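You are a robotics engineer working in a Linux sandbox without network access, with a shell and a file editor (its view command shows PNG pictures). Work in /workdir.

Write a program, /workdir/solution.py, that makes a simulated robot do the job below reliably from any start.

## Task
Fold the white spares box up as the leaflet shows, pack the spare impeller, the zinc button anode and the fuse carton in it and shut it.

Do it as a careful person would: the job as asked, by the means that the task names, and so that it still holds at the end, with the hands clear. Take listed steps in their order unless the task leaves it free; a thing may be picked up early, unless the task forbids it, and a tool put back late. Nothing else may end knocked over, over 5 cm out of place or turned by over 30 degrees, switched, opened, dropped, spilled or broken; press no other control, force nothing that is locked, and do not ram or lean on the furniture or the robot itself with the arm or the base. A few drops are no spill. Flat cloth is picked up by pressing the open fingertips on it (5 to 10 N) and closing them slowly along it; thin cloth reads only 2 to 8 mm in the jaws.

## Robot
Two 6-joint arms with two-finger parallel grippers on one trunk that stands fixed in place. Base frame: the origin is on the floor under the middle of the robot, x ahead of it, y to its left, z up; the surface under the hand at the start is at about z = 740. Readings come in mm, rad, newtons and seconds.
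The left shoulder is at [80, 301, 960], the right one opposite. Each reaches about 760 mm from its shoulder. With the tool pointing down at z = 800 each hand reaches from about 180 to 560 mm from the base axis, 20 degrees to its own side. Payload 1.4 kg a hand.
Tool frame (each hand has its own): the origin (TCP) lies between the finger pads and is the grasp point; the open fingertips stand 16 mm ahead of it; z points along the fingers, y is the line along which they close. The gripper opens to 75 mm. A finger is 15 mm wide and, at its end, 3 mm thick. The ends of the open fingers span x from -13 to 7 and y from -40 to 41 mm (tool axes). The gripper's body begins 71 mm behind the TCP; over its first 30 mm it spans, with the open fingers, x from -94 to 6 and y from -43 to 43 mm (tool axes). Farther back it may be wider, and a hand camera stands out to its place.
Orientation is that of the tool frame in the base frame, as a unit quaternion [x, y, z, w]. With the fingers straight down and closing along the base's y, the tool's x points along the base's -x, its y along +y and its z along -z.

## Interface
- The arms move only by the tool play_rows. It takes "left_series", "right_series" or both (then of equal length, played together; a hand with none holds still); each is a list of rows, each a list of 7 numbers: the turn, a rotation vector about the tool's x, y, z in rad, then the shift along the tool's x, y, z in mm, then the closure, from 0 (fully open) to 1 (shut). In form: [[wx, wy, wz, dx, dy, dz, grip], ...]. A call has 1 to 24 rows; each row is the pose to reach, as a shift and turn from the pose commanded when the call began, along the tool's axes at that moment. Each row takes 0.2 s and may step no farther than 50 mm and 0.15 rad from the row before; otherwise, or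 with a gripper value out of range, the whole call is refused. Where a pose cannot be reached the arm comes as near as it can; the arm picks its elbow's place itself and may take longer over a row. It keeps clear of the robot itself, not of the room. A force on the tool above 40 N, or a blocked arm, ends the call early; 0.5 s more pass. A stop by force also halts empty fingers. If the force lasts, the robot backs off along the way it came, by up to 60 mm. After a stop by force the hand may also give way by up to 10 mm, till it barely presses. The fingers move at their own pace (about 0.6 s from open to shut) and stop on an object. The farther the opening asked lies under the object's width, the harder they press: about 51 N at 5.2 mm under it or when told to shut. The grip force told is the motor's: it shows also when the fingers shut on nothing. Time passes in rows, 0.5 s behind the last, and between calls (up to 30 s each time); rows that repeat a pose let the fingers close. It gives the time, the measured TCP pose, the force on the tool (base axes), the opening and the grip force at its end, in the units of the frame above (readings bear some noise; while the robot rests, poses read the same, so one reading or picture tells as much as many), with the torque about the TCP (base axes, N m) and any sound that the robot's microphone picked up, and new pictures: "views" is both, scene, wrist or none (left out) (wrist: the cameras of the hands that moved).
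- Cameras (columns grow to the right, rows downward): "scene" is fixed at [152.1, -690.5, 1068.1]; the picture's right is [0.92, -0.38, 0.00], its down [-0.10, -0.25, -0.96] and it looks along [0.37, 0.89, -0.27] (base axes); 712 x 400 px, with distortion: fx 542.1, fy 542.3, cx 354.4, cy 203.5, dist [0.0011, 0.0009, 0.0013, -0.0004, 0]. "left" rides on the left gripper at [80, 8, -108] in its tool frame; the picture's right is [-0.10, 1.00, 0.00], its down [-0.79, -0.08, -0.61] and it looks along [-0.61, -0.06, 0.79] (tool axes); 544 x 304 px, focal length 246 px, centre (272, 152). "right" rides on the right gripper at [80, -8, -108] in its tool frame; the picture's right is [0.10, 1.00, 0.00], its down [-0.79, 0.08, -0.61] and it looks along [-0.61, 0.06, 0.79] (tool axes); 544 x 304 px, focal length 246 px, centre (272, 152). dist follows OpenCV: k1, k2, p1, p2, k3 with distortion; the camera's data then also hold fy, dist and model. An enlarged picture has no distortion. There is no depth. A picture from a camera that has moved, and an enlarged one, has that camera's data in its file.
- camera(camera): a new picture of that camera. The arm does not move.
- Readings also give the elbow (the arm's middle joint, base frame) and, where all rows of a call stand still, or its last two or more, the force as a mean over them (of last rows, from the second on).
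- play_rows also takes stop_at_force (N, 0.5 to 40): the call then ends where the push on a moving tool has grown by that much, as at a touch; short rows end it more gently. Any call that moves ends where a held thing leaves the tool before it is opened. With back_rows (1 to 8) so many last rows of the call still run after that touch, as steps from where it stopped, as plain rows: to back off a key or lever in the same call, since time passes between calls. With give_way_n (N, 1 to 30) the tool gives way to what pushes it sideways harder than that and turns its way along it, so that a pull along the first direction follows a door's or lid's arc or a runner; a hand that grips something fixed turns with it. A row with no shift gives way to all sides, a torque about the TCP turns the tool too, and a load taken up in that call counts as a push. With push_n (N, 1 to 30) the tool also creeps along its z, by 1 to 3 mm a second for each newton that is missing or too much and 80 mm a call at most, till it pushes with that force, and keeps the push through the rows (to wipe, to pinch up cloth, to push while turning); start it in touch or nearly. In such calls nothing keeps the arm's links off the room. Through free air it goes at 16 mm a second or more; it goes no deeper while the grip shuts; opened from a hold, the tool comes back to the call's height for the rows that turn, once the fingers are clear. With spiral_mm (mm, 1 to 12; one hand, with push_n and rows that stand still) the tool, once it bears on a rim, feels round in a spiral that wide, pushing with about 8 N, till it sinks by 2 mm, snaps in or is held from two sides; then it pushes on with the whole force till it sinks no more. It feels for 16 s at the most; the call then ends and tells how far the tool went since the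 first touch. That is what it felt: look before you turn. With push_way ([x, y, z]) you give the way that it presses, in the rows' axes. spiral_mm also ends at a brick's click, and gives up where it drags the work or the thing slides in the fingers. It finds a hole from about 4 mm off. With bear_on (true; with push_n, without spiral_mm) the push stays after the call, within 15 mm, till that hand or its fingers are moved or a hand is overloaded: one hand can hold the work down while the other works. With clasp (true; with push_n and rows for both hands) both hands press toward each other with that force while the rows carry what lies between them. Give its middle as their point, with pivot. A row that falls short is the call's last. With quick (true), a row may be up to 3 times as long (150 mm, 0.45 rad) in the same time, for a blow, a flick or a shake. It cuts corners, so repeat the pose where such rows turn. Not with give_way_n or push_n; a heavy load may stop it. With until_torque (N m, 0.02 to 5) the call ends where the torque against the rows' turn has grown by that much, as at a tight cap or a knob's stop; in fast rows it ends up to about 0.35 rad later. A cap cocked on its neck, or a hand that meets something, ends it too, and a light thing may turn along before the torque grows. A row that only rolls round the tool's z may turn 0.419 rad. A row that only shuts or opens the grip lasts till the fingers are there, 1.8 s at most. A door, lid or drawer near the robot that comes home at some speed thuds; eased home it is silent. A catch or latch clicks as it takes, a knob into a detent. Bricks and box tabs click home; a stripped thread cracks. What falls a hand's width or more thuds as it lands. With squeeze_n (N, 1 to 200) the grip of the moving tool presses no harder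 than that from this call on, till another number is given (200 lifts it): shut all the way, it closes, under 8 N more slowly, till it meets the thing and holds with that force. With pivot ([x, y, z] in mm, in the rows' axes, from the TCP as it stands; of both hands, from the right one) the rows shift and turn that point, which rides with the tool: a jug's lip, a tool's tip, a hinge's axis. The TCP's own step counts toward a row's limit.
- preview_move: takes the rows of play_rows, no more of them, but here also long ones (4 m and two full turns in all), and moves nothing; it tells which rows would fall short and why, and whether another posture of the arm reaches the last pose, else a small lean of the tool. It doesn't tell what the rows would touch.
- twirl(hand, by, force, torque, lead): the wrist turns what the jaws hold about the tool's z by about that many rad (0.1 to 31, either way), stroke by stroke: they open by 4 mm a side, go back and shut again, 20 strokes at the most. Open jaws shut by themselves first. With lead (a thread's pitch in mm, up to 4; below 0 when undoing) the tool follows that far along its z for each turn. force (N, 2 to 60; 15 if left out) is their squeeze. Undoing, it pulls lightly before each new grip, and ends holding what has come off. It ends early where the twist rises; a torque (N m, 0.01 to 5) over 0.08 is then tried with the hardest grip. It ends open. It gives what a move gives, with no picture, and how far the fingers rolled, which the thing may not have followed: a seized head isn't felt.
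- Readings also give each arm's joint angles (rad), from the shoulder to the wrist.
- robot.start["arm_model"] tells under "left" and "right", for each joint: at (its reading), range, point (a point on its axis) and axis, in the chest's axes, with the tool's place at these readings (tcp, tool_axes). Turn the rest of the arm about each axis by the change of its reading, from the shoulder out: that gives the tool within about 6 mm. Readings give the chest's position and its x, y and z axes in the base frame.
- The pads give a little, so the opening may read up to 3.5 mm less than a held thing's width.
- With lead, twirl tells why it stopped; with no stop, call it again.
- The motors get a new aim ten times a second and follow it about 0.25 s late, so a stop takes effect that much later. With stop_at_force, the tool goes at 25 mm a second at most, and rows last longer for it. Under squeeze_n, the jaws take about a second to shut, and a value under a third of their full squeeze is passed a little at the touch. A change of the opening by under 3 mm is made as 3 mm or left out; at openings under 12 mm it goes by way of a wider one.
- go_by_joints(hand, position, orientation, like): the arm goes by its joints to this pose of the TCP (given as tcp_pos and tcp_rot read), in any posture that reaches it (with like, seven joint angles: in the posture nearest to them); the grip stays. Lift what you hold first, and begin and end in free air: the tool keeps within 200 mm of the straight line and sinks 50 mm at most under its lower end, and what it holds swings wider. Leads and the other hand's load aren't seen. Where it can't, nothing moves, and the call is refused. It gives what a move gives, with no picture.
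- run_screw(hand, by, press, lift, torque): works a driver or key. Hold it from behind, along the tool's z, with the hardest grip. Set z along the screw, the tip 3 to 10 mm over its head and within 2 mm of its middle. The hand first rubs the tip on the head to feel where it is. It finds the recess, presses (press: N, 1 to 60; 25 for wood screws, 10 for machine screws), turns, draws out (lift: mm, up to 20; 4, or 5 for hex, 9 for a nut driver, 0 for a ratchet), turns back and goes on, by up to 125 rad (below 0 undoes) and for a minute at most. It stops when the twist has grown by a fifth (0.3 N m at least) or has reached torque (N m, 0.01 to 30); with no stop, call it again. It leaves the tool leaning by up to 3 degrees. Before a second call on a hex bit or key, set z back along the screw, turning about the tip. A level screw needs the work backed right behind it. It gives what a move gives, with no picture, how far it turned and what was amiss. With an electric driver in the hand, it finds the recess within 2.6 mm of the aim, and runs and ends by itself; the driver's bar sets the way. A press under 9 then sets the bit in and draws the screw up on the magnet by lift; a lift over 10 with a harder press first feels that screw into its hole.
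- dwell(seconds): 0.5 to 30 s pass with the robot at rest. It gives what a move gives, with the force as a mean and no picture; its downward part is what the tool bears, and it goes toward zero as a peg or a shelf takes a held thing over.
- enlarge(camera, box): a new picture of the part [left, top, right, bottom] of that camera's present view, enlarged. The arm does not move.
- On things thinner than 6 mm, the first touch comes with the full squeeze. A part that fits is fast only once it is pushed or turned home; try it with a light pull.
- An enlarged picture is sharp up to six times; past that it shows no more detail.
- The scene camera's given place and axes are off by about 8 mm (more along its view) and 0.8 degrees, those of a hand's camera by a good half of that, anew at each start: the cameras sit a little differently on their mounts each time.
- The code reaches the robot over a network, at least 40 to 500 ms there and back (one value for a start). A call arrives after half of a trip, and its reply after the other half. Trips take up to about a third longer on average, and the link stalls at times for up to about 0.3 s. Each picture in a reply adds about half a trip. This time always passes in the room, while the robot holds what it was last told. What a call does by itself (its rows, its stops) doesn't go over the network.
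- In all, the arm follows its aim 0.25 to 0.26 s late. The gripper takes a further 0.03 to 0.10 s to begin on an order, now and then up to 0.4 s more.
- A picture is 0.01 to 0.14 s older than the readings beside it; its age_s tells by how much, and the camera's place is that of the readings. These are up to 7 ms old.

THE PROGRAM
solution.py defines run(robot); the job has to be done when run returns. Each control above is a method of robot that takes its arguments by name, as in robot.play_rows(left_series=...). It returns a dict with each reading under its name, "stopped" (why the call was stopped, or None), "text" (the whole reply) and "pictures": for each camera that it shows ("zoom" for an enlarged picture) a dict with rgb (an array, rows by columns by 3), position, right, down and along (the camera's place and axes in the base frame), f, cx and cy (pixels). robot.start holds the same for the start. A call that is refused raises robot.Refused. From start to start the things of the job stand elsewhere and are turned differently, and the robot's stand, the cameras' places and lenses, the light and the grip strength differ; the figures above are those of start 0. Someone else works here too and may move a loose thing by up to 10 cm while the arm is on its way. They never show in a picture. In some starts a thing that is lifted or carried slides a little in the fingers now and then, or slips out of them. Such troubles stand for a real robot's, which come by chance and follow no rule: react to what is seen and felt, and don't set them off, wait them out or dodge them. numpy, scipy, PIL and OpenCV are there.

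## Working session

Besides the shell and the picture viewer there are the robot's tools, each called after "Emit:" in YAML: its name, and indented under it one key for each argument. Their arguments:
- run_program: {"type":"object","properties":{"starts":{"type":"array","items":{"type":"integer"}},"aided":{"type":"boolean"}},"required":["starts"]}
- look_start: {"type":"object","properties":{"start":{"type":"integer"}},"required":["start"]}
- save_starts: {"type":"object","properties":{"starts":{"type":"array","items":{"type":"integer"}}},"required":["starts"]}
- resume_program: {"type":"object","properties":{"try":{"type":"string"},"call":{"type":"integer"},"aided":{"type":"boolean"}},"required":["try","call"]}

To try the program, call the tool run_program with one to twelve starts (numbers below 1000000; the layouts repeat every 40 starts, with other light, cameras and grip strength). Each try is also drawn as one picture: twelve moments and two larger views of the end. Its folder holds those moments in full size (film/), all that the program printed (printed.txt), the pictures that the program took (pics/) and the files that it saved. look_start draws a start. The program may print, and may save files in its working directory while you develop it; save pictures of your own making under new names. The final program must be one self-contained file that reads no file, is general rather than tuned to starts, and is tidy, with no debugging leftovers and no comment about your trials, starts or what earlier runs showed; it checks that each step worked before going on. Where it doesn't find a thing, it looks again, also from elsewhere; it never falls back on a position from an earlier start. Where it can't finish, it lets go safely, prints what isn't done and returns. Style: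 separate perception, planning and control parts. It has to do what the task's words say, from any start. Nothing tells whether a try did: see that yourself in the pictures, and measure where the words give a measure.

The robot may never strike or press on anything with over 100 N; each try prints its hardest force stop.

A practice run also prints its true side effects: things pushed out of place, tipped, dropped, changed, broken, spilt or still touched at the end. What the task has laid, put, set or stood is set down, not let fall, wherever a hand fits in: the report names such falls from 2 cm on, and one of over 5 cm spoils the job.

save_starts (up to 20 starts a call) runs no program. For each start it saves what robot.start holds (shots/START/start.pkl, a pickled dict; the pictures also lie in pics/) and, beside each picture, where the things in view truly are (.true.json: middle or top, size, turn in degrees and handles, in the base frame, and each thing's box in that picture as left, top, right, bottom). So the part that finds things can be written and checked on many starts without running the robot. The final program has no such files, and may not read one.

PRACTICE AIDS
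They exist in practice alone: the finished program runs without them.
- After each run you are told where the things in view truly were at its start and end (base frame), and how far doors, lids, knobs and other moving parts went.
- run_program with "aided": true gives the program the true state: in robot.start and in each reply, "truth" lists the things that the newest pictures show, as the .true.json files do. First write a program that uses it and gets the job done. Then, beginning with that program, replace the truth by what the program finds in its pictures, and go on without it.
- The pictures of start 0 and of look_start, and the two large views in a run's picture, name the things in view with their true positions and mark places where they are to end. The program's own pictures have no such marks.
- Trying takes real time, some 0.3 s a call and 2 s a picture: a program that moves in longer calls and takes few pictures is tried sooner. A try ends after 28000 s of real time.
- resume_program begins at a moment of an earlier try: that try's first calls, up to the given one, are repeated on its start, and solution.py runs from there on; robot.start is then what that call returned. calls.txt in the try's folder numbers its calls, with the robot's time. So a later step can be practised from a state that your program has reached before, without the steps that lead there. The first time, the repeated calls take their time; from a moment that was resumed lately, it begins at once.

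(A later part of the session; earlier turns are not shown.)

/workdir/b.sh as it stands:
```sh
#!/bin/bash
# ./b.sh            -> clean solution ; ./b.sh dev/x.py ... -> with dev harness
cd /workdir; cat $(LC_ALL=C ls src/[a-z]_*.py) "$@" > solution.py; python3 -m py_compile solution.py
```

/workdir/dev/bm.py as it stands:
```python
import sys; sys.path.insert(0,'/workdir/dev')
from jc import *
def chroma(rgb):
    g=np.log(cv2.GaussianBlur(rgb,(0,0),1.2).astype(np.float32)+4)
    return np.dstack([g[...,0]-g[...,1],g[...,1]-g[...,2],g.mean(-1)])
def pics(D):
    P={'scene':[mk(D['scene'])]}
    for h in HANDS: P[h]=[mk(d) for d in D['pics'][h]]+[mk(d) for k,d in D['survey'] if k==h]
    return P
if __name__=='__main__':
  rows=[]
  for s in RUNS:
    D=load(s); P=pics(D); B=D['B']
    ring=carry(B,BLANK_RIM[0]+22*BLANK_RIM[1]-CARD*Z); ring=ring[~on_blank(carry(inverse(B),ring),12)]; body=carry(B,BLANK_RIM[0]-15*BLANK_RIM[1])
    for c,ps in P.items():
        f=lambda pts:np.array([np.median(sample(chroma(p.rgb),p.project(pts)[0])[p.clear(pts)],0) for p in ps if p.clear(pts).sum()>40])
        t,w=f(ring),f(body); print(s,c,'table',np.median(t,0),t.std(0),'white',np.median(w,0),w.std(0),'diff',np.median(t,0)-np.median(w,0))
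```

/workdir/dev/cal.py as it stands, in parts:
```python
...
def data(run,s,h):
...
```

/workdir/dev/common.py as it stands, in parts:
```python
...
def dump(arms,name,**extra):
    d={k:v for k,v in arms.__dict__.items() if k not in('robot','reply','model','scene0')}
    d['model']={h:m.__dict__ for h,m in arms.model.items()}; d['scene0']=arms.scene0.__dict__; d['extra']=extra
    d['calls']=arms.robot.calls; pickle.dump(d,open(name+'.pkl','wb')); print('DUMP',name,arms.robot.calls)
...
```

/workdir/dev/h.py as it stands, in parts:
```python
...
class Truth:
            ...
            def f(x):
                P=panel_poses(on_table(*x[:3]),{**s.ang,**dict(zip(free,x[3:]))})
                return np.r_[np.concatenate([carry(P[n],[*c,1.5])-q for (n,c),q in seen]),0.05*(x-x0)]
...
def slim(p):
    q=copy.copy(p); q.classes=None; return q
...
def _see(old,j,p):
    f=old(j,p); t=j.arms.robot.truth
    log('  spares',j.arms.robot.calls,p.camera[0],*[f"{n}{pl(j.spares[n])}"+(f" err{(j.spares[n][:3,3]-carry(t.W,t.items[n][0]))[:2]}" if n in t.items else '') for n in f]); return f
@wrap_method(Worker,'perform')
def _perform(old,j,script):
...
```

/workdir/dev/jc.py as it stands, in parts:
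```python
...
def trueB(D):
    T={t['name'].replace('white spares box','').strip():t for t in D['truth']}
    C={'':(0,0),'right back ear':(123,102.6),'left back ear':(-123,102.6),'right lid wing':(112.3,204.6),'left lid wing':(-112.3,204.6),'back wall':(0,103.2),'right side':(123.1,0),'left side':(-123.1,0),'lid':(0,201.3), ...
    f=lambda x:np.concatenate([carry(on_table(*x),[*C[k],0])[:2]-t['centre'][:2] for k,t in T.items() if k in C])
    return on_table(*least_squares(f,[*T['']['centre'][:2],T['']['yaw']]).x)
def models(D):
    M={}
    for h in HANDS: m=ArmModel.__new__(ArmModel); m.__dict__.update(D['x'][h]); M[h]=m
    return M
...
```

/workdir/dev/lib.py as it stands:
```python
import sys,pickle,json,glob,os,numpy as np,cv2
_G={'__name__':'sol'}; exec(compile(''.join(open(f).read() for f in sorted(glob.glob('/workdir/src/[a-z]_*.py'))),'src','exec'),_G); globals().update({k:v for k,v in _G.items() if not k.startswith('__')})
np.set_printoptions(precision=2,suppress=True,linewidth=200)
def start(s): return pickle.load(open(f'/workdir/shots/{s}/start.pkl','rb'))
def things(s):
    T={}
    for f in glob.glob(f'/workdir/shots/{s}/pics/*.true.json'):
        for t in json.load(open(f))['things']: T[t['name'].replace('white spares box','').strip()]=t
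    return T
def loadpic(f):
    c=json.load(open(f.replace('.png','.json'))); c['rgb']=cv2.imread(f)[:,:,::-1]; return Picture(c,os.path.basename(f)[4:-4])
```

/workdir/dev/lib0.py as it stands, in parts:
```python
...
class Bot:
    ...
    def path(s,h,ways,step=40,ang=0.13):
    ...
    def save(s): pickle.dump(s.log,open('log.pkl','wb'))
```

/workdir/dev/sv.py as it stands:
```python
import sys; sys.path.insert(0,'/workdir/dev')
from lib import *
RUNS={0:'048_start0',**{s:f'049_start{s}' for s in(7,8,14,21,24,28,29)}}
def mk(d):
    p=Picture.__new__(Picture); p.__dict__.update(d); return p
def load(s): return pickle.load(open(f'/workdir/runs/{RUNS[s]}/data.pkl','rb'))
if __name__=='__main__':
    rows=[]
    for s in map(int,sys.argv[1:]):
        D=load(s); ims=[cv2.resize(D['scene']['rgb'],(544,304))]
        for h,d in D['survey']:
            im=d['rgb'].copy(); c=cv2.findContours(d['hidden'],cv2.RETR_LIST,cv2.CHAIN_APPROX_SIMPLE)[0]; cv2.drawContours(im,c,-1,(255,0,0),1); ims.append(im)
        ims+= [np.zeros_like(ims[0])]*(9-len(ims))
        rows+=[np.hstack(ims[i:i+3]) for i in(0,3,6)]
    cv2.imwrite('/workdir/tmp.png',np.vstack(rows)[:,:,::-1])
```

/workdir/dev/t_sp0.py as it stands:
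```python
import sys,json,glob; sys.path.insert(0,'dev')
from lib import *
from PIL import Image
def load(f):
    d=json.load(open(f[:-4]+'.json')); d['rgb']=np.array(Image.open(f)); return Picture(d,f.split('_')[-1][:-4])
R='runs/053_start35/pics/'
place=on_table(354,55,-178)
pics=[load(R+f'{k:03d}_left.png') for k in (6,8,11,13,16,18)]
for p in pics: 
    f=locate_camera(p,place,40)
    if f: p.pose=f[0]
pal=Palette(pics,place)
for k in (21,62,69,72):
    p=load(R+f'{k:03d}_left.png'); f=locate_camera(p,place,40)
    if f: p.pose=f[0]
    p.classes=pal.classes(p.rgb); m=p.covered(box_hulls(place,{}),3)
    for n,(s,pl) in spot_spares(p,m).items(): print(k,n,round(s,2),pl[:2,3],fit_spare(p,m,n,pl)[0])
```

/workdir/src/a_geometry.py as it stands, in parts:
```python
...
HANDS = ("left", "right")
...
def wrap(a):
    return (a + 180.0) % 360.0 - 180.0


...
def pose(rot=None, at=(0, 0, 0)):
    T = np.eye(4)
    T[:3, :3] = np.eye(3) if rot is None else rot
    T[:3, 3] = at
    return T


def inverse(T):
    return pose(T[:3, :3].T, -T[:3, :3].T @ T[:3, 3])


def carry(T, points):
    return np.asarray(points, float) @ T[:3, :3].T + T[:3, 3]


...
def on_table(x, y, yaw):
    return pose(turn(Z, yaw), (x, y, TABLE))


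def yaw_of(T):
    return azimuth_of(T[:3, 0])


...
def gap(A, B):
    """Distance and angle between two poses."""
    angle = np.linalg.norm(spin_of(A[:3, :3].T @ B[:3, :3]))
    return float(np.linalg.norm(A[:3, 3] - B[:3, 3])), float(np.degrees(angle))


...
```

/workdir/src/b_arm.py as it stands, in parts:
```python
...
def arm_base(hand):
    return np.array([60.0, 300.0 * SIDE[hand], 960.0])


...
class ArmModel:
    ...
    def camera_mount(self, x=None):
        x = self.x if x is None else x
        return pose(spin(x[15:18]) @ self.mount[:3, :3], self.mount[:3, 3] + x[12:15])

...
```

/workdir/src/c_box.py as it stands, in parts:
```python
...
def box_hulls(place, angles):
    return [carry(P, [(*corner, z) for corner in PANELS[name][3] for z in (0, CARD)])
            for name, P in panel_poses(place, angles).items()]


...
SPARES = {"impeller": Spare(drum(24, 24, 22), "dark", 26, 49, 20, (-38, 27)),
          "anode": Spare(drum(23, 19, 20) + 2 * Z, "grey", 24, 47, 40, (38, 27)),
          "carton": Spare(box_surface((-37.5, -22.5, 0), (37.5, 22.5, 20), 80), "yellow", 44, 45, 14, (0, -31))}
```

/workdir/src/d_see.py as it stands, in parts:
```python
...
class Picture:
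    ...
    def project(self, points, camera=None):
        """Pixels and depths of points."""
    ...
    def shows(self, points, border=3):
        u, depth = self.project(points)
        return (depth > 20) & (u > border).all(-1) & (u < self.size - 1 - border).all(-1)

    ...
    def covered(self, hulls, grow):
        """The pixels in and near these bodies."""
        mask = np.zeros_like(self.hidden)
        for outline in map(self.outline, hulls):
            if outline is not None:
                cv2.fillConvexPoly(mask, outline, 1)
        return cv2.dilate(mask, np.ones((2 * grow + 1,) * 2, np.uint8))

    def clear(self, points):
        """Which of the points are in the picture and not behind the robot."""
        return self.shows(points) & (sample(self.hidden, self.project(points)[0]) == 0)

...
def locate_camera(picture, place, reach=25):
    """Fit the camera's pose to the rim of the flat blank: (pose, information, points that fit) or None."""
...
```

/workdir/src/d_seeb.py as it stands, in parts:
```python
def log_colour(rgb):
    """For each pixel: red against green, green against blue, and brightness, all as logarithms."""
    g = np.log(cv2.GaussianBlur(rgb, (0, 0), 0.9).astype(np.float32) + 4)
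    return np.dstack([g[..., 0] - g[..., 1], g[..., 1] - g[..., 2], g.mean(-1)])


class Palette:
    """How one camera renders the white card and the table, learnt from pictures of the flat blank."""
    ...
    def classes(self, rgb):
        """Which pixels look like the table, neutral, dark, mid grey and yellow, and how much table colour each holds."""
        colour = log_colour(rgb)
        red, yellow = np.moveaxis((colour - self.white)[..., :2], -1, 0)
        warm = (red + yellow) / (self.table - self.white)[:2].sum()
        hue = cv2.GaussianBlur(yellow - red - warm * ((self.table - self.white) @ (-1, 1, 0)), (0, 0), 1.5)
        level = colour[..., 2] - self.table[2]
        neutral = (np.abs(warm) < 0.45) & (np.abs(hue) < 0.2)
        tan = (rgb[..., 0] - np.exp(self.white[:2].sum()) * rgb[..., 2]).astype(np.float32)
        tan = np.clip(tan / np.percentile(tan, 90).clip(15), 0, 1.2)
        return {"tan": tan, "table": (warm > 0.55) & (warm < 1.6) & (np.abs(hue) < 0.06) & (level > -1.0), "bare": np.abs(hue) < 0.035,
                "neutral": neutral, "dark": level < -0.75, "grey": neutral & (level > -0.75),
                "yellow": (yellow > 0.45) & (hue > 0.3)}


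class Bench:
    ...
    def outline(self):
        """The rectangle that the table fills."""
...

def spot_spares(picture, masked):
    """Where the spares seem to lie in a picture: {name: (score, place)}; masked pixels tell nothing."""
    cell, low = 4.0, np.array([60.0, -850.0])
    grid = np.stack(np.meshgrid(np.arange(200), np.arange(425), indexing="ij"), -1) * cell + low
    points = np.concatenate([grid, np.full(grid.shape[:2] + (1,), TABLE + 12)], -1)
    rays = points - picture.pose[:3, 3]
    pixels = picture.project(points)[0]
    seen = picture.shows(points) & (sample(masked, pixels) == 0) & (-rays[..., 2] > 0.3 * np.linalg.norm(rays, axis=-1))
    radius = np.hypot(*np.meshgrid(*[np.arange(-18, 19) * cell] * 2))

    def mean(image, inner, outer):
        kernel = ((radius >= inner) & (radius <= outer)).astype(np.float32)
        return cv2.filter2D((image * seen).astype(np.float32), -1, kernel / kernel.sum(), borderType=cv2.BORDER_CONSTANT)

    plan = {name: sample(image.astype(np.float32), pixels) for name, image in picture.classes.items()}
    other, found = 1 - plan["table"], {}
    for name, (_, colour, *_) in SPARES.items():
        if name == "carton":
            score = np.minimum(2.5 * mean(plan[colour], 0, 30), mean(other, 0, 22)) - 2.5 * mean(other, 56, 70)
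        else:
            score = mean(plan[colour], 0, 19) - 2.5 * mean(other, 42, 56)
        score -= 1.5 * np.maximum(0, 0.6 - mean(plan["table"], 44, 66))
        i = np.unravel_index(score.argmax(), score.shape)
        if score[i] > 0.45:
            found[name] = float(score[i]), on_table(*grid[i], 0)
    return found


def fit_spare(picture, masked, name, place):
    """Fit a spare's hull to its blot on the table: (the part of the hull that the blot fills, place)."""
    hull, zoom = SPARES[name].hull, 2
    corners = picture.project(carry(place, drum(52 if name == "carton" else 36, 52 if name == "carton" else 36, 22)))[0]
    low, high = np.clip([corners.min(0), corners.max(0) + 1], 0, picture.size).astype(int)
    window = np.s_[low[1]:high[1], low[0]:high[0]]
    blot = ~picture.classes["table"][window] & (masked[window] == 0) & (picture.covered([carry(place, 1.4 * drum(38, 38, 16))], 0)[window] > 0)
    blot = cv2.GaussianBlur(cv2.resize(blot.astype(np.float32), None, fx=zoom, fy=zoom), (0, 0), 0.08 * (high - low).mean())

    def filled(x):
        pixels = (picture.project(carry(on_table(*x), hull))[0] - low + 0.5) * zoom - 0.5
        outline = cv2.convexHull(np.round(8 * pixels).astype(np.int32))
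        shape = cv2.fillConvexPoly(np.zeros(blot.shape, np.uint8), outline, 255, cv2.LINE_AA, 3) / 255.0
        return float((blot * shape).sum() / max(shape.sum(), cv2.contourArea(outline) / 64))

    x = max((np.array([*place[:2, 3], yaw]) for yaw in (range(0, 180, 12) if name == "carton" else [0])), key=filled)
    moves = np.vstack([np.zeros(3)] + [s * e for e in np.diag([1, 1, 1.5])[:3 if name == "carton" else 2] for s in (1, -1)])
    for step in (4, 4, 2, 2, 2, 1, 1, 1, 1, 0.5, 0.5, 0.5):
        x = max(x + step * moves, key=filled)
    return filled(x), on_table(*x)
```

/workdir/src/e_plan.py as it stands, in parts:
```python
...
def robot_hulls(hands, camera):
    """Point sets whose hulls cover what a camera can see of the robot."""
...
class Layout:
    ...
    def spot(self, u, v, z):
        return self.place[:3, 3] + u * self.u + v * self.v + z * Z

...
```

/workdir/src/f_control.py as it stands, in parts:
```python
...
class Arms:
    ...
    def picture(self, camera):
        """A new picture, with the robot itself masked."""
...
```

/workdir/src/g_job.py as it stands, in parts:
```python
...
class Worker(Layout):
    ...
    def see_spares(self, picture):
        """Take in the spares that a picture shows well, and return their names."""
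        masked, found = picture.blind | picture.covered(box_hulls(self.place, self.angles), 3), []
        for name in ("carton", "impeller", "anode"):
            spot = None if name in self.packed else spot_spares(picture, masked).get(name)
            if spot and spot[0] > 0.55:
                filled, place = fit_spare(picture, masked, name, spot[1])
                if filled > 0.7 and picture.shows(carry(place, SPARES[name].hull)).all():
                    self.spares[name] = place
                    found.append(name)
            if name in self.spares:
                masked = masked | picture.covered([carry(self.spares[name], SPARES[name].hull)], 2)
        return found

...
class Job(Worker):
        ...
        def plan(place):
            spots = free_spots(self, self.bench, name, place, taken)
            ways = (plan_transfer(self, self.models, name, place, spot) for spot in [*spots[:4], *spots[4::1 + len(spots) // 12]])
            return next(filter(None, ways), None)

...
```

```bash
cd /workdir && python3 - <<'EOF'
import re
p='src/d_seeb.py'; s=open(p).read()
s=s.replace('''def spot_spares(picture, masked):''','''def closed(mask, size):
    """The mask with its gaps up to this size filled."""
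    return cv2.morphologyEx(mask.astype(np.float32), cv2.MORPH_CLOSE, cv2.getStructuringElement(cv2.MORPH_ELLIPSE, (int(size) | 1,) * 2))


def spot_spares(picture, masked):''')
s=s.replace('''    other, found = 1 - plan["table"], {}
''','''    other, found, plan["dark"] = 1 - plan["table"], {}, closed(plan["dark"] * seen, 5)
    far = np.min([np.linalg.norm(grid - arm_base(hand)[:2], axis=-1) for hand in HANDS], 0) > 700
''')
s=s.replace('''        score -= 1.5 * np.maximum(0, 0.6 - mean(plan["table"], 44, 66))
''','''        score -= 1.5 * np.maximum(0, 0.6 - mean(plan["table"], 44, 66)) + far
''')
s=s.replace('''    blot = cv2.GaussianBlur(cv2.resize(blot.astype(np.float32), None, fx=zoom, fy=zoom), (0, 0), 0.08 * (high - low).mean())
''','''    blot = cv2.resize(blot.astype(np.float32), None, fx=zoom, fy=zoom)
    if name == "impeller":
        blot = closed(blot, 0.5 * (high - low).mean())
    blot = cv2.GaussianBlur(blot, (0, 0), 0.08 * (high - low).mean())
''')
open(p,'w').write(s)
EOF
python3 dev/t_sp0.py; sed -n 1,60p dev/bm3.py
```

```text
21 impeller 1.0 [308. 362.] 0.717518165594768
21 anode 0.94 [404. 294.] 0.8835719723909145
62 impeller 0.96 [320. 362.] 0.6502392854616138
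69 impeller 0.74 [320. 358.] 0.6427276587096309
72 impeller 1.0 [312. 358.] 0.7066929871060351
72 carton 0.77 [ 424. -414.] 0.9328921733821162
import sys; sys.path.insert(0,'/workdir/dev')
from bm import *
NM={'carton':'fuse carton','impeller':'spare impeller','anode':'zinc button anode'}
ims=[]
for s in RUNS:
    D=load(s); P=pics(D); B=D['B']; b=Bench(); W=inverse(trueB(D)@inverse(B)); T={t['name']:t for t in D['truth']}; res={n:[] for n in NM}; t0=time.time()
    for c,ps in P.items():
        pal=Palette(ps[2:10] or ps,B)
        for p in (ps if c=='scene' else ps[2:]):
            if c!='scene': p.hidden=p.hidden|p.covered(robot_hulls({c:(p.pose@inverse(models(D)[c].camera_mount()),75)},c),4)
            k=pal.classes(p.rgb); b.add(p,k,B); m=p.hidden|p.covered(box_hulls(B,{}),2)
            for n,(sc,pl) in spot_spares(p,k,m).items():
                a,pl2=fit_spare(p,k,m,n,pl); t=T.get(NM[n]); 
                res[n].append(f"{sc:.2f}/{a:.2f}:"+(f"{np.linalg.norm(pl2[:2,3]-carry(W,t['centre'])[:2]):.0f}" if t else str(pl2[:2,3].round()))+(f"<{wrap(2*(yaw_of(pl2)-t['yaw']))/2:.0f}" if n=='carton' and t else ''))
    L=b.leaflet(); o=b.outline(B); print(s,L[:2,3],round(yaw_of(L)),np.round(o),round(time.time()-t0,1))
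    for n in res: print('   ',n,*res[n])
    im=np.dstack([b.share('neutral'),b.share('table'),np.clip(-b.evidence,0,1)])*255; im=np.ascontiguousarray(im.clip(0,255).astype(np.uint8))
    px=lambda q:tuple(((np.array(q)[:2]-b.LOW)/b.CELL)[::-1].round().astype(int).tolist())
    cv2.line(im,px(carry(L,[0,210,0])),px(carry(L,[0,-210,0])),(255,255,255)); R=turn(Z,o[0])
    cv2.polylines(im,[np.array([px(R@[x,y,0]) for x,y in((o[1]+600,o[2]),(o[1],o[2]),(o[1],o[3]),(o[1]+600,o[3]))])],False,(255,255,255))
    ims.append(im[::-1,::-1])
ims.append(ims[0]*0); cv2.imwrite('/workdir/tmp.png',np.vstack([np.hstack(ims[i:i+3]) for i in(0,3,6)]))
```

```bash
cd /workdir && cat >> dev/t_sp0.py <<'EOF'
out=[]
for k in (21,62,69,72):
    p=load(R+f'{k:03d}_left.png'); f=locate_camera(p,place,40)
    if f: p.pose=f[0]
    p.classes=pal.classes(p.rgb); m=p.covered(box_hulls(place,{}),3)
    fl,pl=fit_spare(p,m,'impeller',spot_spares(p,m)['impeller'][1]); c=p.project(pl[:3,3]+10*Z)[0].astype(int); w=np.s_[c[1]-40:c[1]+40,c[0]-40:c[0]+40]
    a=p.rgb.copy(); cv2.polylines(a,[p.outline(carry(pl,SPARES['impeller'].hull))],True,(255,0,0))
    out.append(cv2.resize(np.vstack([a[w],np.dstack([p.classes['table'][w],p.classes['dark'][w],p.classes['grey'][w]]).astype(np.uint8)*255]),None,fx=3,fy=3,interpolation=0))
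Image.fromarray(np.hstack(out)).save('tmp.png')
EOF
python3 dev/t_sp0.py >/dev/null
```

```text
(no output)
```

View /workdir/tmp.png

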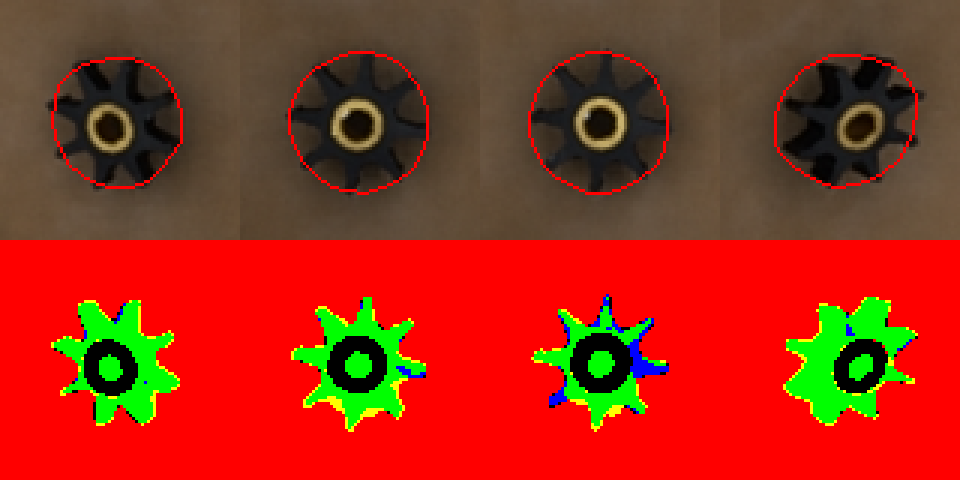

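```bash
cd /workdir && sed -n 1,40p dev/bm.py
```

```text
import sys; sys.path.insert(0,'/workdir/dev')
from jc import *
def chroma(rgb):
    g=np.log(cv2.GaussianBlur(rgb,(0,0),1.2).astype(np.float32)+4)
    return np.dstack([g[...,0]-g[...,1],g[...,1]-g[...,2],g.mean(-1)])
def pics(D):
    P={'scene':[mk(D['scene'])]}
    for h in HANDS: P[h]=[mk(d) for d in D['pics'][h]]+[mk(d) for k,d in D['survey'] if k==h]
    return P
if __name__=='__main__':
  rows=[]
  for s in RUNS:
    D=load(s); P=pics(D); B=D['B']
    ring=carry(B,BLANK_RIM[0]+22*BLANK_RIM[1]-CARD*Z); ring=ring[~on_blank(carry(inverse(B),ring),12)]; body=carry(B,BLANK_RIM[0]-15*BLANK_RIM[1])
    for c,ps in P.items():
        f=lambda pts:np.array([np.median(sample(chroma(p.rgb),p.project(pts)[0])[p.clear(pts)],0) for p in ps if p.clear(pts).sum()>40])
        t,w=f(ring),f(body); print(s,c,'table',np.median(t,0),t.std(0),'white',np.median(w,0),w.std(0),'diff',np.median(t,0)-np.median(w,0))
```

```bash
cd /workdir && cat dev/jc.py | head -40; cat > dev/t_sp1.py <<'EOF'
import sys; sys.path.insert(0,'/workdir/dev')
from lib import *
# start pictures of all layouts: scene + wrist, with true places
NM={'carton':'fuse carton','impeller':'spare impeller','anode':'zinc button anode'}
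import glob
print(glob.glob('runs/04[89]*/data.pkl'))
EOF
python3 dev/t_sp1.py
```

```text
import sys; sys.path.insert(0,'/workdir/dev')
from sv import *
import time
def trueB(D):
    T={t['name'].replace('white spares box','').strip():t for t in D['truth']}
    C={'':(0,0),'right back ear':(123,102.6),'left back ear':(-123,102.6),'right lid wing':(112.3,204.6),'left lid wing':(-112.3,204.6),'back wall':(0,103.2),'right side':(123.1,0),'left side':(-123.1,0),'lid':(0,201.3),'inner wall':(0,-162.5),'wall top':(0,-133.1),'front wall':(0,-103.2),'lid flap':(0,294.7),'right front ear':(123,-102.5),'left front ear':(-123,-102.5)}
    f=lambda x:np.concatenate([carry(on_table(*x),[*C[k],0])[:2]-t['centre'][:2] for k,t in T.items() if k in C])
    return on_table(*least_squares(f,[*T['']['centre'][:2],T['']['yaw']]).x)
def models(D):
    M={}
    for h in HANDS: m=ArmModel.__new__(ArmModel); m.__dict__.update(D['x'][h]); M[h]=m
    return M
if __name__=='__main__':
  for s in RUNS:
    D=load(s); Bt=trueB(D); W=Bt@inverse(D['B']); M=models(D)
    for h in HANDS:
        m=M[h]; S=[(q,W@c,i) for q,c,i in D['S'][h]]; tips=find_fingertips([mk(d) for d in D['pics'][h]],m.mount); out=[]
        for sp in(12,0.5):
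            m.SPREAD=ArmModel.SPREAD.copy(); m.SPREAD[6:9]=sp; m.SPREAD[9:12]*=sp/12; m.x=np.zeros(21)
            m.calibrate(S,tips); r=m.calibrate(S,tips)
            print(s,h[0],sp,round(r,2),np.degrees(m.x[:6]).round(1),m.x[6:9].round(1),np.degrees(m.x[9:12]).round(1),m.x[12:15].round(1),np.degrees(m.x[15:]).round(1))
['runs/049_start8/data.pkl', 'runs/049_start28/data.pkl', 'runs/049_start24/data.pkl', 'runs/049_start7/data.pkl', 'runs/049_start21/data.pkl', 'runs/048_start0/data.pkl', 'runs/049_start14/data.pkl', 'runs/049_start29/data.pkl']
```

```bash
cd /workdir && sed -n 1,25p dev/sv.py; cat > dev/t_sp1.py <<'EOF'
import sys; sys.path.insert(0,'/workdir/dev')
from lib import *
NM={'carton':'fuse carton','impeller':'spare impeller','anode':'zinc button anode'}
D=pickle.load(open('runs/049_start8/data.pkl','rb')); print(D.keys(), D['scene'].keys())
EOF
python3 dev/t_sp1.py
```

```text
import sys; sys.path.insert(0,'/workdir/dev')
from lib import *
RUNS={0:'048_start0',**{s:f'049_start{s}' for s in(7,8,14,21,24,28,29)}}
def mk(d):
    p=Picture.__new__(Picture); p.__dict__.update(d); return p
def load(s): return pickle.load(open(f'/workdir/runs/{RUNS[s]}/data.pkl','rb'))
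if __name__=='__main__':
    rows=[]
    for s in map(int,sys.argv[1:]):
        D=load(s); ims=[cv2.resize(D['scene']['rgb'],(544,304))]
        for h,d in D['survey']:
            im=d['rgb'].copy(); c=cv2.findContours(d['hidden'],cv2.RETR_LIST,cv2.CHAIN_APPROX_SIMPLE)[0]; cv2.drawContours(im,c,-1,(255,0,0),1); ims.append(im)
        ims+= [np.zeros_like(ims[0])]*(9-len(ims))
        rows+=[np.hstack(ims[i:i+3]) for i in(0,3,6)]
    cv2.imwrite('/workdir/tmp.png',np.vstack(rows)[:,:,::-1])
dict_keys(['B', 'scene', 'raw', 'truth', 'S', 'pics', 'survey', 'x']) dict_keys(['rgb', 'pose', 'focal', 'centre', 'dist', 'size', 'joints', 'hidden'])
```

```bash
cd /workdir && cat > dev/t_sp1.py <<'EOF'
import sys; sys.path.insert(0,'/workdir/dev')
from jc import *
NM={'carton':'fuse carton','impeller':'spare impeller','anode':'zinc button anode'}
mode=sys.argv[1]
for s in RUNS:
    D=load(s); B=D['B']; W=inverse(trueB(D)@inverse(B)); T={t['name']:t for t in D['truth']}
    for c in HANDS:
        ps=[mk(d) for d in D['pics'][c]]+[mk(d) for k,d in D['survey'] if k==c]
        pal=Palette(ps[2:10],B); res={n:[] for n in NM}
        for p in ps[2:]:
            p.hidden=p.hidden|p.covered(robot_hulls({c:(p.pose@inverse(models(D)[c].camera_mount()),75)},c),4)
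            p.classes=pal.classes(p.rgb); m=p.hidden|p.covered(box_hulls(B,{}),2); lv=log_colour(p.rgb)[...,2]-pal.table[2]
            if mode=='lv':
              for n in ('impeller','anode'):
                if NM[n] not in T: continue
                at=carry(W,T[NM[n]]['centre']); pl=on_table(*at[:2],0); hull=carry(pl,SPARES[n].hull)
                if p.clear(hull).all() and np.linalg.norm(p.pose[:3,3]-at)<450:
                    k=(p.covered([hull],0)>0)&~p.classes['table']; res[n].append('%.1f/%.1f/%.1f'%tuple(np.percentile(lv[k],(25,50,75))))
            else:
              for n,(sc,pl) in spot_spares(p,m).items():
                a,pl2=fit_spare(p,m,n,pl); t=T.get(NM[n]); 
                res[n].append(f"{sc:.2f}/{a:.2f}:"+(f"{np.linalg.norm(pl2[:2,3]-carry(W,t['centre'])[:2]):.0f}" if t else str(pl2[:2,3].round()))+(f"<{wrap(2*(yaw_of(pl2)-t['yaw']))/2:.0f}" if n=='carton' and t else ''))
        for n in res:
            if res[n]: print(s,c[0],n[:3],*res[n][:7])
EOF
python3 dev/t_sp1.py lv
```

```text
7 l imp -2.3/-1.7/-0.7 -1.2/-0.8/-0.7
7 r imp -2.3/-1.6/-0.8
7 r ano -0.2/0.0/0.1
8 l imp -1.5/-1.1/-0.9
8 l ano -0.2/0.1/0.2
8 r ano -0.4/-0.1/0.1
14 l imp -2.0/-1.4/-0.8 -2.5/-2.1/-1.3 -1.1/-0.8/-0.7
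14 l ano -0.2/0.0/0.3
21 l imp -2.0/-1.4/-0.9
21 l ano -0.3/0.2/0.3
24 l imp -2.0/-1.4/-0.8
24 l ano -0.3/-0.1/0.0
28 l imp -1.6/-1.0/-0.7 -1.4/-0.8/-0.6
28 l ano -0.2/0.3/0.3
29 l imp -1.4/-0.8/-0.7
29 l ano -0.2/0.0/0.2
29 r imp -2.1/-1.3/-0.6
29 r ano -0.2/0.2/0.5 -0.1/0.1/0.3
```

```bash
cd /workdir && python3 - <<'EOF'
p='src/d_seeb.py'; s=open(p).read()
s=s.replace('''        return {"tan": tan, "table": (warm > 0.55) & (warm < 1.6) & (np.abs(hue) < 0.06) & (level > -1.0), "bare": np.abs(hue) < 0.035,
                "neutral": neutral, "dark": level < -0.75, "grey": neutral & (level > -0.75),
                "yellow": (yellow > 0.45) & (hue > 0.3)}''','''        table = (warm > 0.55) & (warm < 1.6) & (np.abs(hue) < 0.06) & (level > -1.0)
        return {"tan": tan, "table": table, "bare": np.abs(hue) < 0.035, "neutral": neutral, "dark": (level < -0.5) & ~table,
                "grey": neutral & (level > -0.5), "yellow": (yellow > 0.45) & (hue > 0.3)}''')
open(p,'w').write(s)
p='src/g_job.py'; s=open(p).read()
s=s.replace('''                if filled > 0.7 and picture.shows(carry(place, SPARES[name].hull)).all():''','''                if filled > 0.55 and picture.clear(carry(place, 1.15 * SPARES[name].hull)).all():''')
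open(p,'w').write(s)
p='dev/h.py'; s=open(p).read()
s=s.replace('''    f=old(j,p); t=j.arms.robot.truth
''','''    f=old(j,p); t=j.arms.robot.truth
    with gzip.open(f'spare{j.arms.robot.calls:04d}.pkl.gz','wb',compresslevel=1) as g: pickle.dump(dict(pic=slim(p),pal=j.palettes,place=j.place,angles=dict(j.angles),packed=set(j.packed),found=f,spares=dict(j.spares),true={n:(carry(t.W,v[0]),v[1],v[2]) for n,v in t.items.items()}),g)
''')
open(p,'w').write(s)
EOF
python3 dev/t_sp0.py; python3 dev/t_sp1.py fit; ./b.sh dev/h.py
```

```text
21 impeller 1.0 [312. 362.] 0.7178652112001721
21 anode 0.89 [404. 294.] 0.8835719723909145
62 impeller 0.92 [316. 362.] 0.6502392854616138
69 impeller 0.91 [320. 362.] 0.64263070743269
72 impeller 0.99 [316. 358.] 0.7069975939886056
72 carton 0.77 [ 424. -414.] 0.9328921733821162
0 l car 0.59/0.30:37<-41 0.80/0.49:26<-61
0 l imp 0.45/0.34:9
0 l ano 0.63/0.47:6
0 r car 0.91/0.92:12<0 0.95/0.92:7<3 0.99/0.95:4<-2
0 r imp 1.00/0.82:2 0.50/0.63:582 0.65/0.33:8
0 r ano 0.95/0.87:9 0.93/0.86:17 0.96/0.82:5 0.87/0.78:18 0.48/0.85:805
7 l car 0.75/0.96:4<12
7 l imp 1.00/0.80:1 1.00/0.78:3
7 l ano 0.46/0.82:384 0.63/0.50:6 0.78/0.65:9 0.70/0.67:13 0.69/0.75:5
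7 r car 1.00/0.80:11<-2 1.00/0.92:9<0 1.00/0.93:3<-0
7 r imp 0.51/0.86:726 1.00/0.76:6
7 r ano 0.72/0.57:9 0.90/0.81:7 0.71/0.97:472
8 l car 1.00/0.68:32<-56 0.89/0.65:26<-68 0.68/0.85:12<17
8 l imp 0.95/0.85:863 0.80/0.83:861 1.00/0.79:5 0.46/0.27:23
8 l ano 0.62/0.51:2 0.83/0.81:3 0.85/0.82:3 0.70/0.57:5
8 r imp 0.88/0.55:14 1.00/0.73:5 0.99/0.74:4 0.48/0.34:884 0.99/0.67:4 0.47/0.98:629
8 r ano 0.95/0.86:7 0.95/0.76:7 0.97/0.86:3 1.00/0.87:6
14 l car 0.67/0.84:18<-2
14 l imp 1.00/0.77:2 0.96/0.77:4 1.00/0.77:1
14 l ano 0.59/0.71:494 0.63/0.78:2 0.92/0.90:2
14 r car 1.00/0.90:8<-1 0.64/0.65:420<-50 1.00/0.93:1<-0
14 r imp 1.00/0.87:10 0.52/0.73:5 0.89/0.51:2
14 r ano 0.94/0.82:15 0.90/0.86:8 0.99/0.88:3
21 l car 0.64/0.92:2<-10 1.00/0.81:11<-39
21 l imp 0.52/0.81:661 0.57/0.93:756 1.00/0.77:5 0.60/0.77:519
21 l ano 0.89/0.82:3 0.89/0.83:1
21 r car 0.95/0.96:4<4 0.78/0.74:6<0 0.88/0.93:6<9
21 r imp 0.75/0.90:546 0.60/0.41:23 1.00/0.65:2 1.00/0.72:1 1.00/0.75:4 0.55/1.00:829
21 r ano 0.77/0.56:2
24 l car 0.97/0.91:3<-4 1.00/0.91:3<1 0.58/0.35:35<-38 0.50/0.24:39<-66
24 l imp 0.53/0.71:466 0.63/0.48:640 1.00/0.80:7 0.46/0.99:516
24 l ano 0.61/0.89:7 0.48/0.91:197 0.99/0.88:2
24 r car 1.00/0.91:6<-8 0.89/0.64:28<7 0.91/0.93:3<5 0.99/0.93:1<-0
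24 r imp 0.95/0.74:11 0.99/0.59:6 0.85/0.55:8 0.60/0.79:689 0.64/0.64:30 0.69/0.94:900
24 r ano 0.98/0.82:2 0.82/0.54:3 0.92/0.92:3
28 l car 0.79/0.94:10<6 0.67/0.95:8<7 0.89/0.95:5<2 0.80/0.71:20<27 0.93/0.44:13<1
28 l imp 0.95/0.56:641 1.00/0.84:6 1.00/0.82:2
28 l ano 0.79/0.82:3 0.82/0.83:3
28 r car 0.70/0.95:7<4 1.00/0.95:3<1 1.00/0.79:7<52
28 r imp 1.00/0.68:8 0.50/0.99:653
28 r ano 0.57/0.72:5
29 l imp 0.55/0.34:5 1.00/0.81:4 0.64/0.51:18 0.49/0.58:13 1.00/0.80:3
29 l ano 0.48/0.80:462 0.97/0.89:3
29 r imp 0.94/0.81:1
29 r ano 0.68/0.83:5 0.83/0.90:2 0.73/0.88:2
```

```bash
cd /workdir && python3 - <<'EOF'
p='src/g_job.py'; s=open(p).read()
s=s.replace('''            if spot and spot[0] > 0.55:''','''            if spot and spot[0] > 0.6 and gap(spot[1], picture.pose)[0] < 450:''')
open(p,'w').write(s)
EOF
./b.sh dev/h.py
```

```text
(no output)
```

Emit:
run_program:
  starts: [35]
  aided: true

```text
start 35: the program ran to its end; ended at 998 s after 428 calls; force stops 3, the hardest at 41 N; side effects: spares box is still touched; picture: runs/054_start35/film.png
truly, at the start (base frame, mm): white spares box middle [354.0, 55.0, 741.0], turned -178.0 degrees; spare impeller middle [314.0, 360.0, 751.0], turned 137.0 degrees; white spares box inside top [354.0, 53.0, 743.0], turned -178.0 degrees; zinc button anode middle [408.0, 293.0, 750.0], turned 128.0 degrees; fuse carton middle [422.0, -425.0, 750.0], turned 141.0 degrees; white spares box right back ear middle [234.0, -52.0, 741.0], turned to 0.0 degrees (shut 90.0, open 0.0); white spares box right lid wing middle [248.0, -153.0, 741.0], turned to 0.0 degrees (shut 90.0, open 0.0); white spares box back wall middle [357.0, -48.0, 741.0], turned to -0.0 degrees (shut 90.0,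 open 0.0); white spares box lid middle [361.0, -146.0, 741.0], turned to 0.0 degrees (shut 90.0, open 0.0); white spares box right side middle [231.0, 51.0, 741.0], turned to -0.0 degrees (shut 90.0, open 0.0); white spares box inner wall middle [348.0, 217.0, 741.0], turned to -0.0 degrees (shut 90.0, open 0.0); white spares box wall top middle [349.0, 188.0, 741.0], turned to -0.0 degrees (shut 90.0, open 0.0); white spares box front wall middle [350.0, 158.0, 741.0], turned to -0.0 degrees (shut 90.0, open 0.0); white spares box right front ear middle [227.0, 153.0, 741.0], turned to -0.0 degrees (shut 90.0, open 0.0); white spares box lid flap middle [364.0, -240.0, 741.0], turned to 0.0 degrees (shut 90.0, open 0.0); white spares box left back ear middle [480.0, -43.0, 741.0], turned to 0.0 degrees (shut 90.0, open 0.0)
truly, at the end (base frame, mm): white spares box middle [377.0, 38.0, 741.0], turned -177.0 degrees; spare impeller middle [314.0, 360.0, 751.0], turned 137.0 degrees; white spares box inside top [377.0, 36.0, 743.0], turned -177.0 degrees; zinc button anode middle [472.0, 345.0, 750.0], turned 161.0 degrees; fuse carton middle [435.0, -471.0, 750.0], turned 154.0 degrees; white spares box back wall middle [383.0, -65.0, 741.0], turned to 0.1 degrees (shut 90.0, open 0.0); white spares box left back ear middle [452.0, -32.0, 772.0], turned to 86.6 degrees (shut 90.0, open 0.0); white spares box right back ear middle [302.0, -41.0, 777.0], turned to 87.0 degrees (shut 90.0, open 0.0); white spares box left side middle [477.0, 44.0, 768.0], turned to 82.1 degrees (shut 90.0, open 0.0); white spares box right side middle [271.0, 32.0, 766.0], turned to 68.4 degrees (shut 90.0, open 0.0); white spares box left front ear middle [471.0, 146.0, 768.0],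 turned to -1.0 degrees (shut 90.0, open 0.0); white spares box lid middle [389.0, -163.0, 742.0], turned to -0.1 degrees (shut 90.0, open 0.0); white spares box wall top middle [369.0, 164.0, 744.0], turned to 154.8 degrees (shut 90.0, open 0.0); white spares box inner wall middle [371.0, 135.0, 746.0], turned to 23.2 degrees (shut 90.0, open 0.0); white spares box front wall middle [371.0, 141.0, 742.0], turned to 1.5 degrees (shut 90.0, open 0.0); white spares box right front ear middle [293.0, 108.0, 777.0], turned to 86.9 degrees (shut 90.0, open 0.0)
truly, parts that move: white spares box right back ear turns from 90 (shut) to 0 (open) degrees: 0 at the start, -1.4 to 146.6 on the way, 87 at the end; white spares box right lid wing turns from 90 (shut) to 0 (open) degrees: 0 at the start, 0 to 0.1 on the way, 0.1 at the end; white spares box back wall turns from 90 (shut) to 0 (open) degrees: -0 at the start, -1 to 5.9 on the way, 0.1 at the end; white spares box lid turns from 90 (shut) to 0 (open) degrees: 0 at the start, -0.3 to 0.2 on the way, -0.1 at the end; white spares box right side turns from 90 (shut) to 0 (open) degrees: -0 at the start, -0 to 135 on the way, 68.4 at the end; white spares box inner wall turns from 90 (shut) to 0 (open) degrees: -0 at the start, -1.6 to 25.4 on the way, 23.2 at the end; white spares box wall top turns from 90 (shut) to 0 (open) degrees: -0 at the start, -0 to 154.8 on the way, 154.8 at the end; white spares box front wall turns from 90 (shut) to 0 (open) degrees: -0 at the start, -0.1 to 2.1 on the way, 1.5 at the end
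Trying again, as stopped in row 14 (right hand): the force on the tool passed its limit at 40 N (the readings are from after the stop); the commanded pose is now the measured one
Trying again, as the left jaws read 0.0 mm where they should hold card
Trying again, as stopped in row 17 (left hand): the force on the tool passed its limit at 41 N (the readings are from after the stop); the commanded pose is now the measured one
Trying again, as stopped in row 12 (right hand): the force on the tool passed its limit at 40 N (the readings are from after the stop); the commanded pose is now the measured one
Trying again, as the left jaws read 0.0 mm where they should hold card
Trying again, as the left jaws read 0.0 mm where they should hold card
FAILED lock the inner wall 428 Trouble('the box is not to be made out')
```

```bash
cd /workdir && grep -v TEXT runs/054_start35/log.txt | cut -c1-230; grep TEXT runs/054_start35/log.txt | cut -c1-150 | head -30
```

```text
STAGE 0 look over the table call 0 clock 0 08:50:06
  calibrate left 2-15 (347,49,-178.7) true (354,55,-178.0) misfit 1.03 tips True
  calibrate right 23-37 (347,49,-178.5) true (354,55,-178.0) misfit 0.82 tips True
  spares 47 r carton(412,-431,140.2) err[1.5 0.3]
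  spares 49 l impeller(309,357,0.0) err[-0.7  2.4]
  spares 51 l anode(402,288,0.0) err[-1.1  1.7]
  leaflet (610,-40,-10.0) table 0.0 [ 221.8 -655.7] [861.8 644.3] tray (386,40,180.0)=14 | lid (358,20,180.0)=14 | wing+ (470,60,174.0)=14 | wing- (456,60,162.0)=14 | flap (456,60,168.0)=14 | shut (456,60,168.0)=14
  saved 0 51
STAGE 1 lay the flat box within reach call 51 clock 106 08:50:49
  spares 53 r carton(414,-430,141.0) err[2.5 1.8]
  spares 58 r carton(415,-432,141.0) err[ 4.  -0.2]
  grasp carton 62 ('right', '(413,-430,141.0)', 0, '->', '(427,-479,154.1)', 44.6)
  spares 70 l anode(402,290,0.0) err[-1.6  3.2]
  spares 75 l anode(405,288,0.0) err[1.9 1.2]
  spares 79 l anode(404,287,0.0) err[0.9 0.2]
  grasp anode 83 ('left', '(401,288,152.8)', 0, '->', '(467,340,-174.4)', 47.0)
  look 91 l1 (346,52,-178.9) wrong 0  [0s] err(0.3,-2.5,-0.3) 
  script drag 91-95 w0.0
  script drag 95-103 w0.0
  look 105 l1 (378,40,-179.4) wrong 41  [0s] err(0.5,-1.9,-0.1) 
  calibrate left 105-121 (379,37,-179.3) true (385,44,-178.8) misfit 0.86 tips True
  calibrate right 121-137 (379,38,-179.2) true (385,44,-178.8) misfit 0.82 tips True
  saved 1 137
STAGE 2 raise the sides call 137 clock 268 08:51:48
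  script hold_floor 137-141 w0.0
  look 143 l1 (375,39,-179.4) wrong 0 s-=-3 [0s] err(4.3,-0.9,-0.2) s-:-3/0
  script raise_side 143-158 w25.7
  look 160 l1 (368,38,-176.1) wrong 0 s-=84 [0s] err(2.4,-2.7,-0.3) s-:84/82
  saved 2 160
STAGE 3 raise the sides call 160 clock 340 08:52:26
  script raise_side 160-174 w26.5
  RECOVER 174 stopped in row 14 (right hand): the force on the tool passed its limit at 40 N (the readings are from after the stop); the commanded pose is now the measured one
  look 178 l1 (370,37,-176.9) wrong 0 s+=76 [0s] err(2.5,-0.6,-0.0) s+:76/80
  saved 3 178
STAGE 4 raise the sides call 178 clock 402 08:53:01
  script hold_floor 178-184 w0.0
  look 186 l1 (371,39,-176.6) wrong 0 s-=83 [0s] err(1.4,-2.5,0.2) s+:76/80 s-:83/82
  script press_side 186-194 w0.0
  look 196 l1 (372,38,-176.6) wrong 0 s-=87 [0s] err(1.1,-1.3,0.2) s+:75/80 s-:87/82 fE-:-7/-2 bE-:-12/-1
  saved 4 196
STAGE 5 raise the sides call 196 clock 437 08:53:12
  script press_side 196-204 w0.0
  look 206 l1 (369,37,-177.0) wrong 0 s+=88 [0s] err(3.6,0.0,-0.1) s+:88/80 fE+:-12/-1 bE+:-12/-1 s-:87/82 fE-:-7/-2 bE-:-12/-1
  saved 5 206
STAGE 6 fold the front ears in call 206 clock 468 08:53:22
  script hold_floor 207-213 w0.0
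  look 215 l1 (371,38,-176.9) wrong 0 fE-=-7 [0s] err(2.2,-1.5,0.0) s+:88/80 fE+:-12/-1 bE+:-12/-1 s-:86/82 bE-:-12/-1
  script fold_ear 215-221 w0.0
  RECOVER 221 the left jaws read 0.0 mm where they should hold card
  look 226 l1 (371,39,-176.8) wrong 0 fE-=88 [0s] err(2.2,-2.6,0.1) s+:88/80 fE+:-12/-1 bE+:-12/-1 s-:86/82 bE-:-12/-1
  saved 6 226
STAGE 7 fold the front ears in call 226 clock 504 08:53:34
  script hold_floor 226-232 w0.0
  look 239 l3 (374,38,-176.9) wrong 1443 fE+=-12 [2s] err(-0.9,-1.0,-0.0) s+:88/80 fE+:-12/-1 bE+:-12/-1 fE-:88/-2 bE-:-12/-1
  script fold_ear 239-240 w33.8
  RECOVER 240 stopped in row 17 (left hand): the force on the tool passed its limit at 41 N (the readings are from after the stop); the commanded pose is now the measured one
  look 248 l3 (371,37,-176.7) wrong 1098 fE+=-4 [6s] err(1.5,0.0,0.2) s+:86/80 fE+:-4/-1 bE+:-11/-1 fE-:88/-2 bE-:-11/-1
  script hold_floor 248-253 w0.0
  look 255 l1 (372,39,-176.6) wrong 0 fE+=-3 [0s] err(1.1,-2.4,0.2) s+:84/80 fE+:-3/-1 bE+:-11/-1 fE-:88/-2 bE-:-11/-1
  script fold_ear 255-264 w20.5
  look 271 l3 (371,38,-176.7) wrong 1331 fE+=86 [6s] err(1.8,-1.1,0.1) s+:84/80 fE+:86/87 bE+:-10/-1 fE-:88/-1 bE-:-10/-1
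  saved 7 271
STAGE 8 fold the back ears in call 271 clock 621 08:54:39
  script hold_floor 272-278 w0.0
  look 280 r1 (370,39,-176.9) wrong 117 bE-=-10 [0s] err(2.2,-2.0,-0.1) bE+:-10/-1 fE-:88/-1 bE-:-10/-1
  script fold_ear 280-289 w20.5
  look 291 r1 (370,38,-176.7) wrong 102 bE-=88 [0s] err(2.3,-1.5,0.2) bE+:-10/-1 fE-:88/-1 bE-:88/87
  saved 8 291
STAGE 9 fold the back ears in call 291 clock 678 08:55:07
  script fold_ear 291-300 w20.2
  look 302 r1 (371,37,-176.7) wrong 0 bE+=83 [0s] err(1.0,-0.7,0.2) bE+:83/88 fE-:88/-1
  saved 9 302
STAGE 10 raise the front wall call 302 clock 719 08:55:29
  script hold_floor 303-309 w0.0
  look 315 l3 (370,38,-177.0) wrong 1968 f=-1 [2s] err(2.4,-1.4,-0.1) f:-1/0 bE+:83/88 fE-:88/-1
  script raise_front 315-325 w40.0
  look 327 l1 (370,36,-177.2) wrong 0 f=5 [0s] err(2.4,-0.2,-0.2) f:5/0 bE+:83/88 fE-:88/-1
  script raise_front 327-336 w40.0
  RECOVER 336 stopped in row 12 (right hand): the force on the tool passed its limit at 40 N (the readings are from after the stop); the commanded pose is now the measured one
  look 345 l3 (370,35,-177.4) wrong 2089 f=15 [6s] err(1.8,-0.8,-0.3) f:15/0 bE+:83/87
  script hold_floor 345-350 w0.0
  look 356 l3 (371,34,-177.0) wrong 2163 f=13 [2s] err(0.8,0.4,0.0) f:13/0 bE+:83/87 fE-:88/-1
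  script raise_front 356-366 w38.9
  look 368 l1 (368,34,-176.7) wrong 0 f=38 [0s] err(3.7,0.9,0.3) f:38/0 bE+:83/87 fE-:88/-1
  saved 10 368
STAGE 11 lock the inner wall call 368 clock 851 08:56:43
  script roll_over 368-377 w28.9
  script squeeze_wall 377-378 w0.0
  RECOVER 378 the left jaws read 0.0 mm where they should hold card
  look 388 l3 (370,35,-177.0) wrong 1036 top=-8 in=-4 [6s] err(2.2,-0.9,0.1) f:25/0 bE+:84/87
  script hold_floor 388-394 w0.0
  look 396 l1 (369,28,-176.9) wrong 44 top=-9 in=-4 [0s] err(3.7,6.7,0.1) f:24/0 b:-4/0 bE+:84/87 fE-:88/-1
  script roll_over 396-406 w29.4
  script squeeze_wall 406-407 w0.0
  RECOVER 407 the left jaws read 0.0 mm where they should hold card
  look 414 l2 (372,34,-177.1) wrong 190 top=-9 in=-4 [3s] err(-1.0,-2.2,-0.1) in:-4/23 s+:82/69 bE+:83/87
  script hold_floor 414-422 w0.0
  look 428 l3 (364,32,-176.3) wrong 11271 top=-9 in=-4 [2s] err(6.3,-0.7,0.6) f:14/2 top:-9/155 in:-4/23 s+:81/68 bE+:83/87 fE-:88/-1
FAILED lock the inner wall e "solution.py", line 2355, in <lambda>
    yield step.what, lambda step=step: self.fold(step)
                                       ~~~~~~~~~^^^^^^
  File "solution.py", line 2200, in fold
    self.get_ready(step.site, step.holder, step.least)
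    ~~~~~~~~~~~~~~^^^^^^^^^^^^^^^^^^^^^^^^^^^^^^^^^^^^
  File "solution.py", line 2192, in get_ready
    self.look([worker], subject=subject)
    ~~~~~~~~~^^^^^^^^^^^^^^^^^^^^^^^^^^^
  File "solution.py", line 2430, in <lambda>
    old=getattr(cls,name); setattr(cls,name,lambda self,*a,**k:f(old,self,*a,**k)); return f
                                                               ~^^^^^^^^^^^^^^^^^
  File "solution.py", line 2441, in _look
    try: old(j,hands,before,subject)
         ~~~^^^^^^^^^^^^^^^^^^^^^^^^
  File "solution.py", line 1990, in look
    raise Trouble("the box is not to be made out")
sol.Trouble: the box is not to be made out

   TEXT 174 stops so far: 1, the hardest at 40 N
   TEXT 174 stopped in row 14 (right hand): the force on the tool passed its limit at 40 N (the readings are from after the stop); the command
   TEXT 175 stops so far: 1, the hardest at 40 N
   TEXT 176 stops so far: 1, the hardest at 40 N
   TEXT 177 stops so far: 1, the hardest at 40 N
   TEXT 179 left hand out of reach, approached as far as the arm can: row 1 (row 1: the arm would meet the other arm; short by 31.0 mm and 0.0
   TEXT 179 stops so far: 1, the hardest at 40 N
   TEXT 180 stops so far: 1, the hardest at 40 N
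   TEXT 181 stops so far: 1, the hardest at 40 N
   TEXT 182 stops so far: 1, the hardest at 40 N
   TEXT 183 right hand out of reach, approached as far as the arm can: row 1 (row 1: the arm would meet the other arm; short by 10.0 mm and 0.
   TEXT 183 stops so far: 1, the hardest at 40 N
   TEXT 184 right hand out of reach, approached as far as the arm can: row 1 (row 1: the arm would meet the other arm; short by 6.0 mm and 0.0
   TEXT 184 stops so far: 1, the hardest at 40 N
   TEXT 185 left hand out of reach, approached as far as the arm can: row 1 (row 1: the arm would meet the other arm; short by 31.0 mm and 0.0
   TEXT 185 stops so far: 1, the hardest at 40 N
   TEXT 187 left hand out of reach, approached as far as the arm can: row 1 (row 1: the arm would meet the other arm; short by 13.0 mm and 0.1
   TEXT 187 stops so far: 1, the hardest at 40 N
   TEXT 188 stops so far: 1, the hardest at 40 N
   TEXT 189 stops so far: 1, the hardest at 40 N
   TEXT 190 stops so far: 1, the hardest at 40 N
   TEXT 191 stops so far: 1, the hardest at 40 N
   TEXT 192 left hand out of reach, approached as far as the arm can: row 10 (row 10: the arm would meet the other arm; short by 9.0 mm and 0.
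   TEXT 192 stops so far: 1, the hardest at 40 N
   TEXT 193 stops so far: 1, the hardest at 40 N
   TEXT 194 left hand out of reach, approached as far as the arm can: row 2 (row 2: the arm would meet the other arm; short by 9.0 mm and 0.03
   TEXT 194 stops so far: 1, the hardest at 40 N
   TEXT 195 left hand out of reach, approached as far as the arm can: row 1 (row 1: the arm would meet the other arm; short by 38.0 mm and 0.0
   TEXT 195 stops so far: 1, the hardest at 40 N
   TEXT 197 left hand out of reach, approached as far as the arm can: row 1 (row 1: the arm would meet the other arm; short by 30.0 mm and 0.0
```

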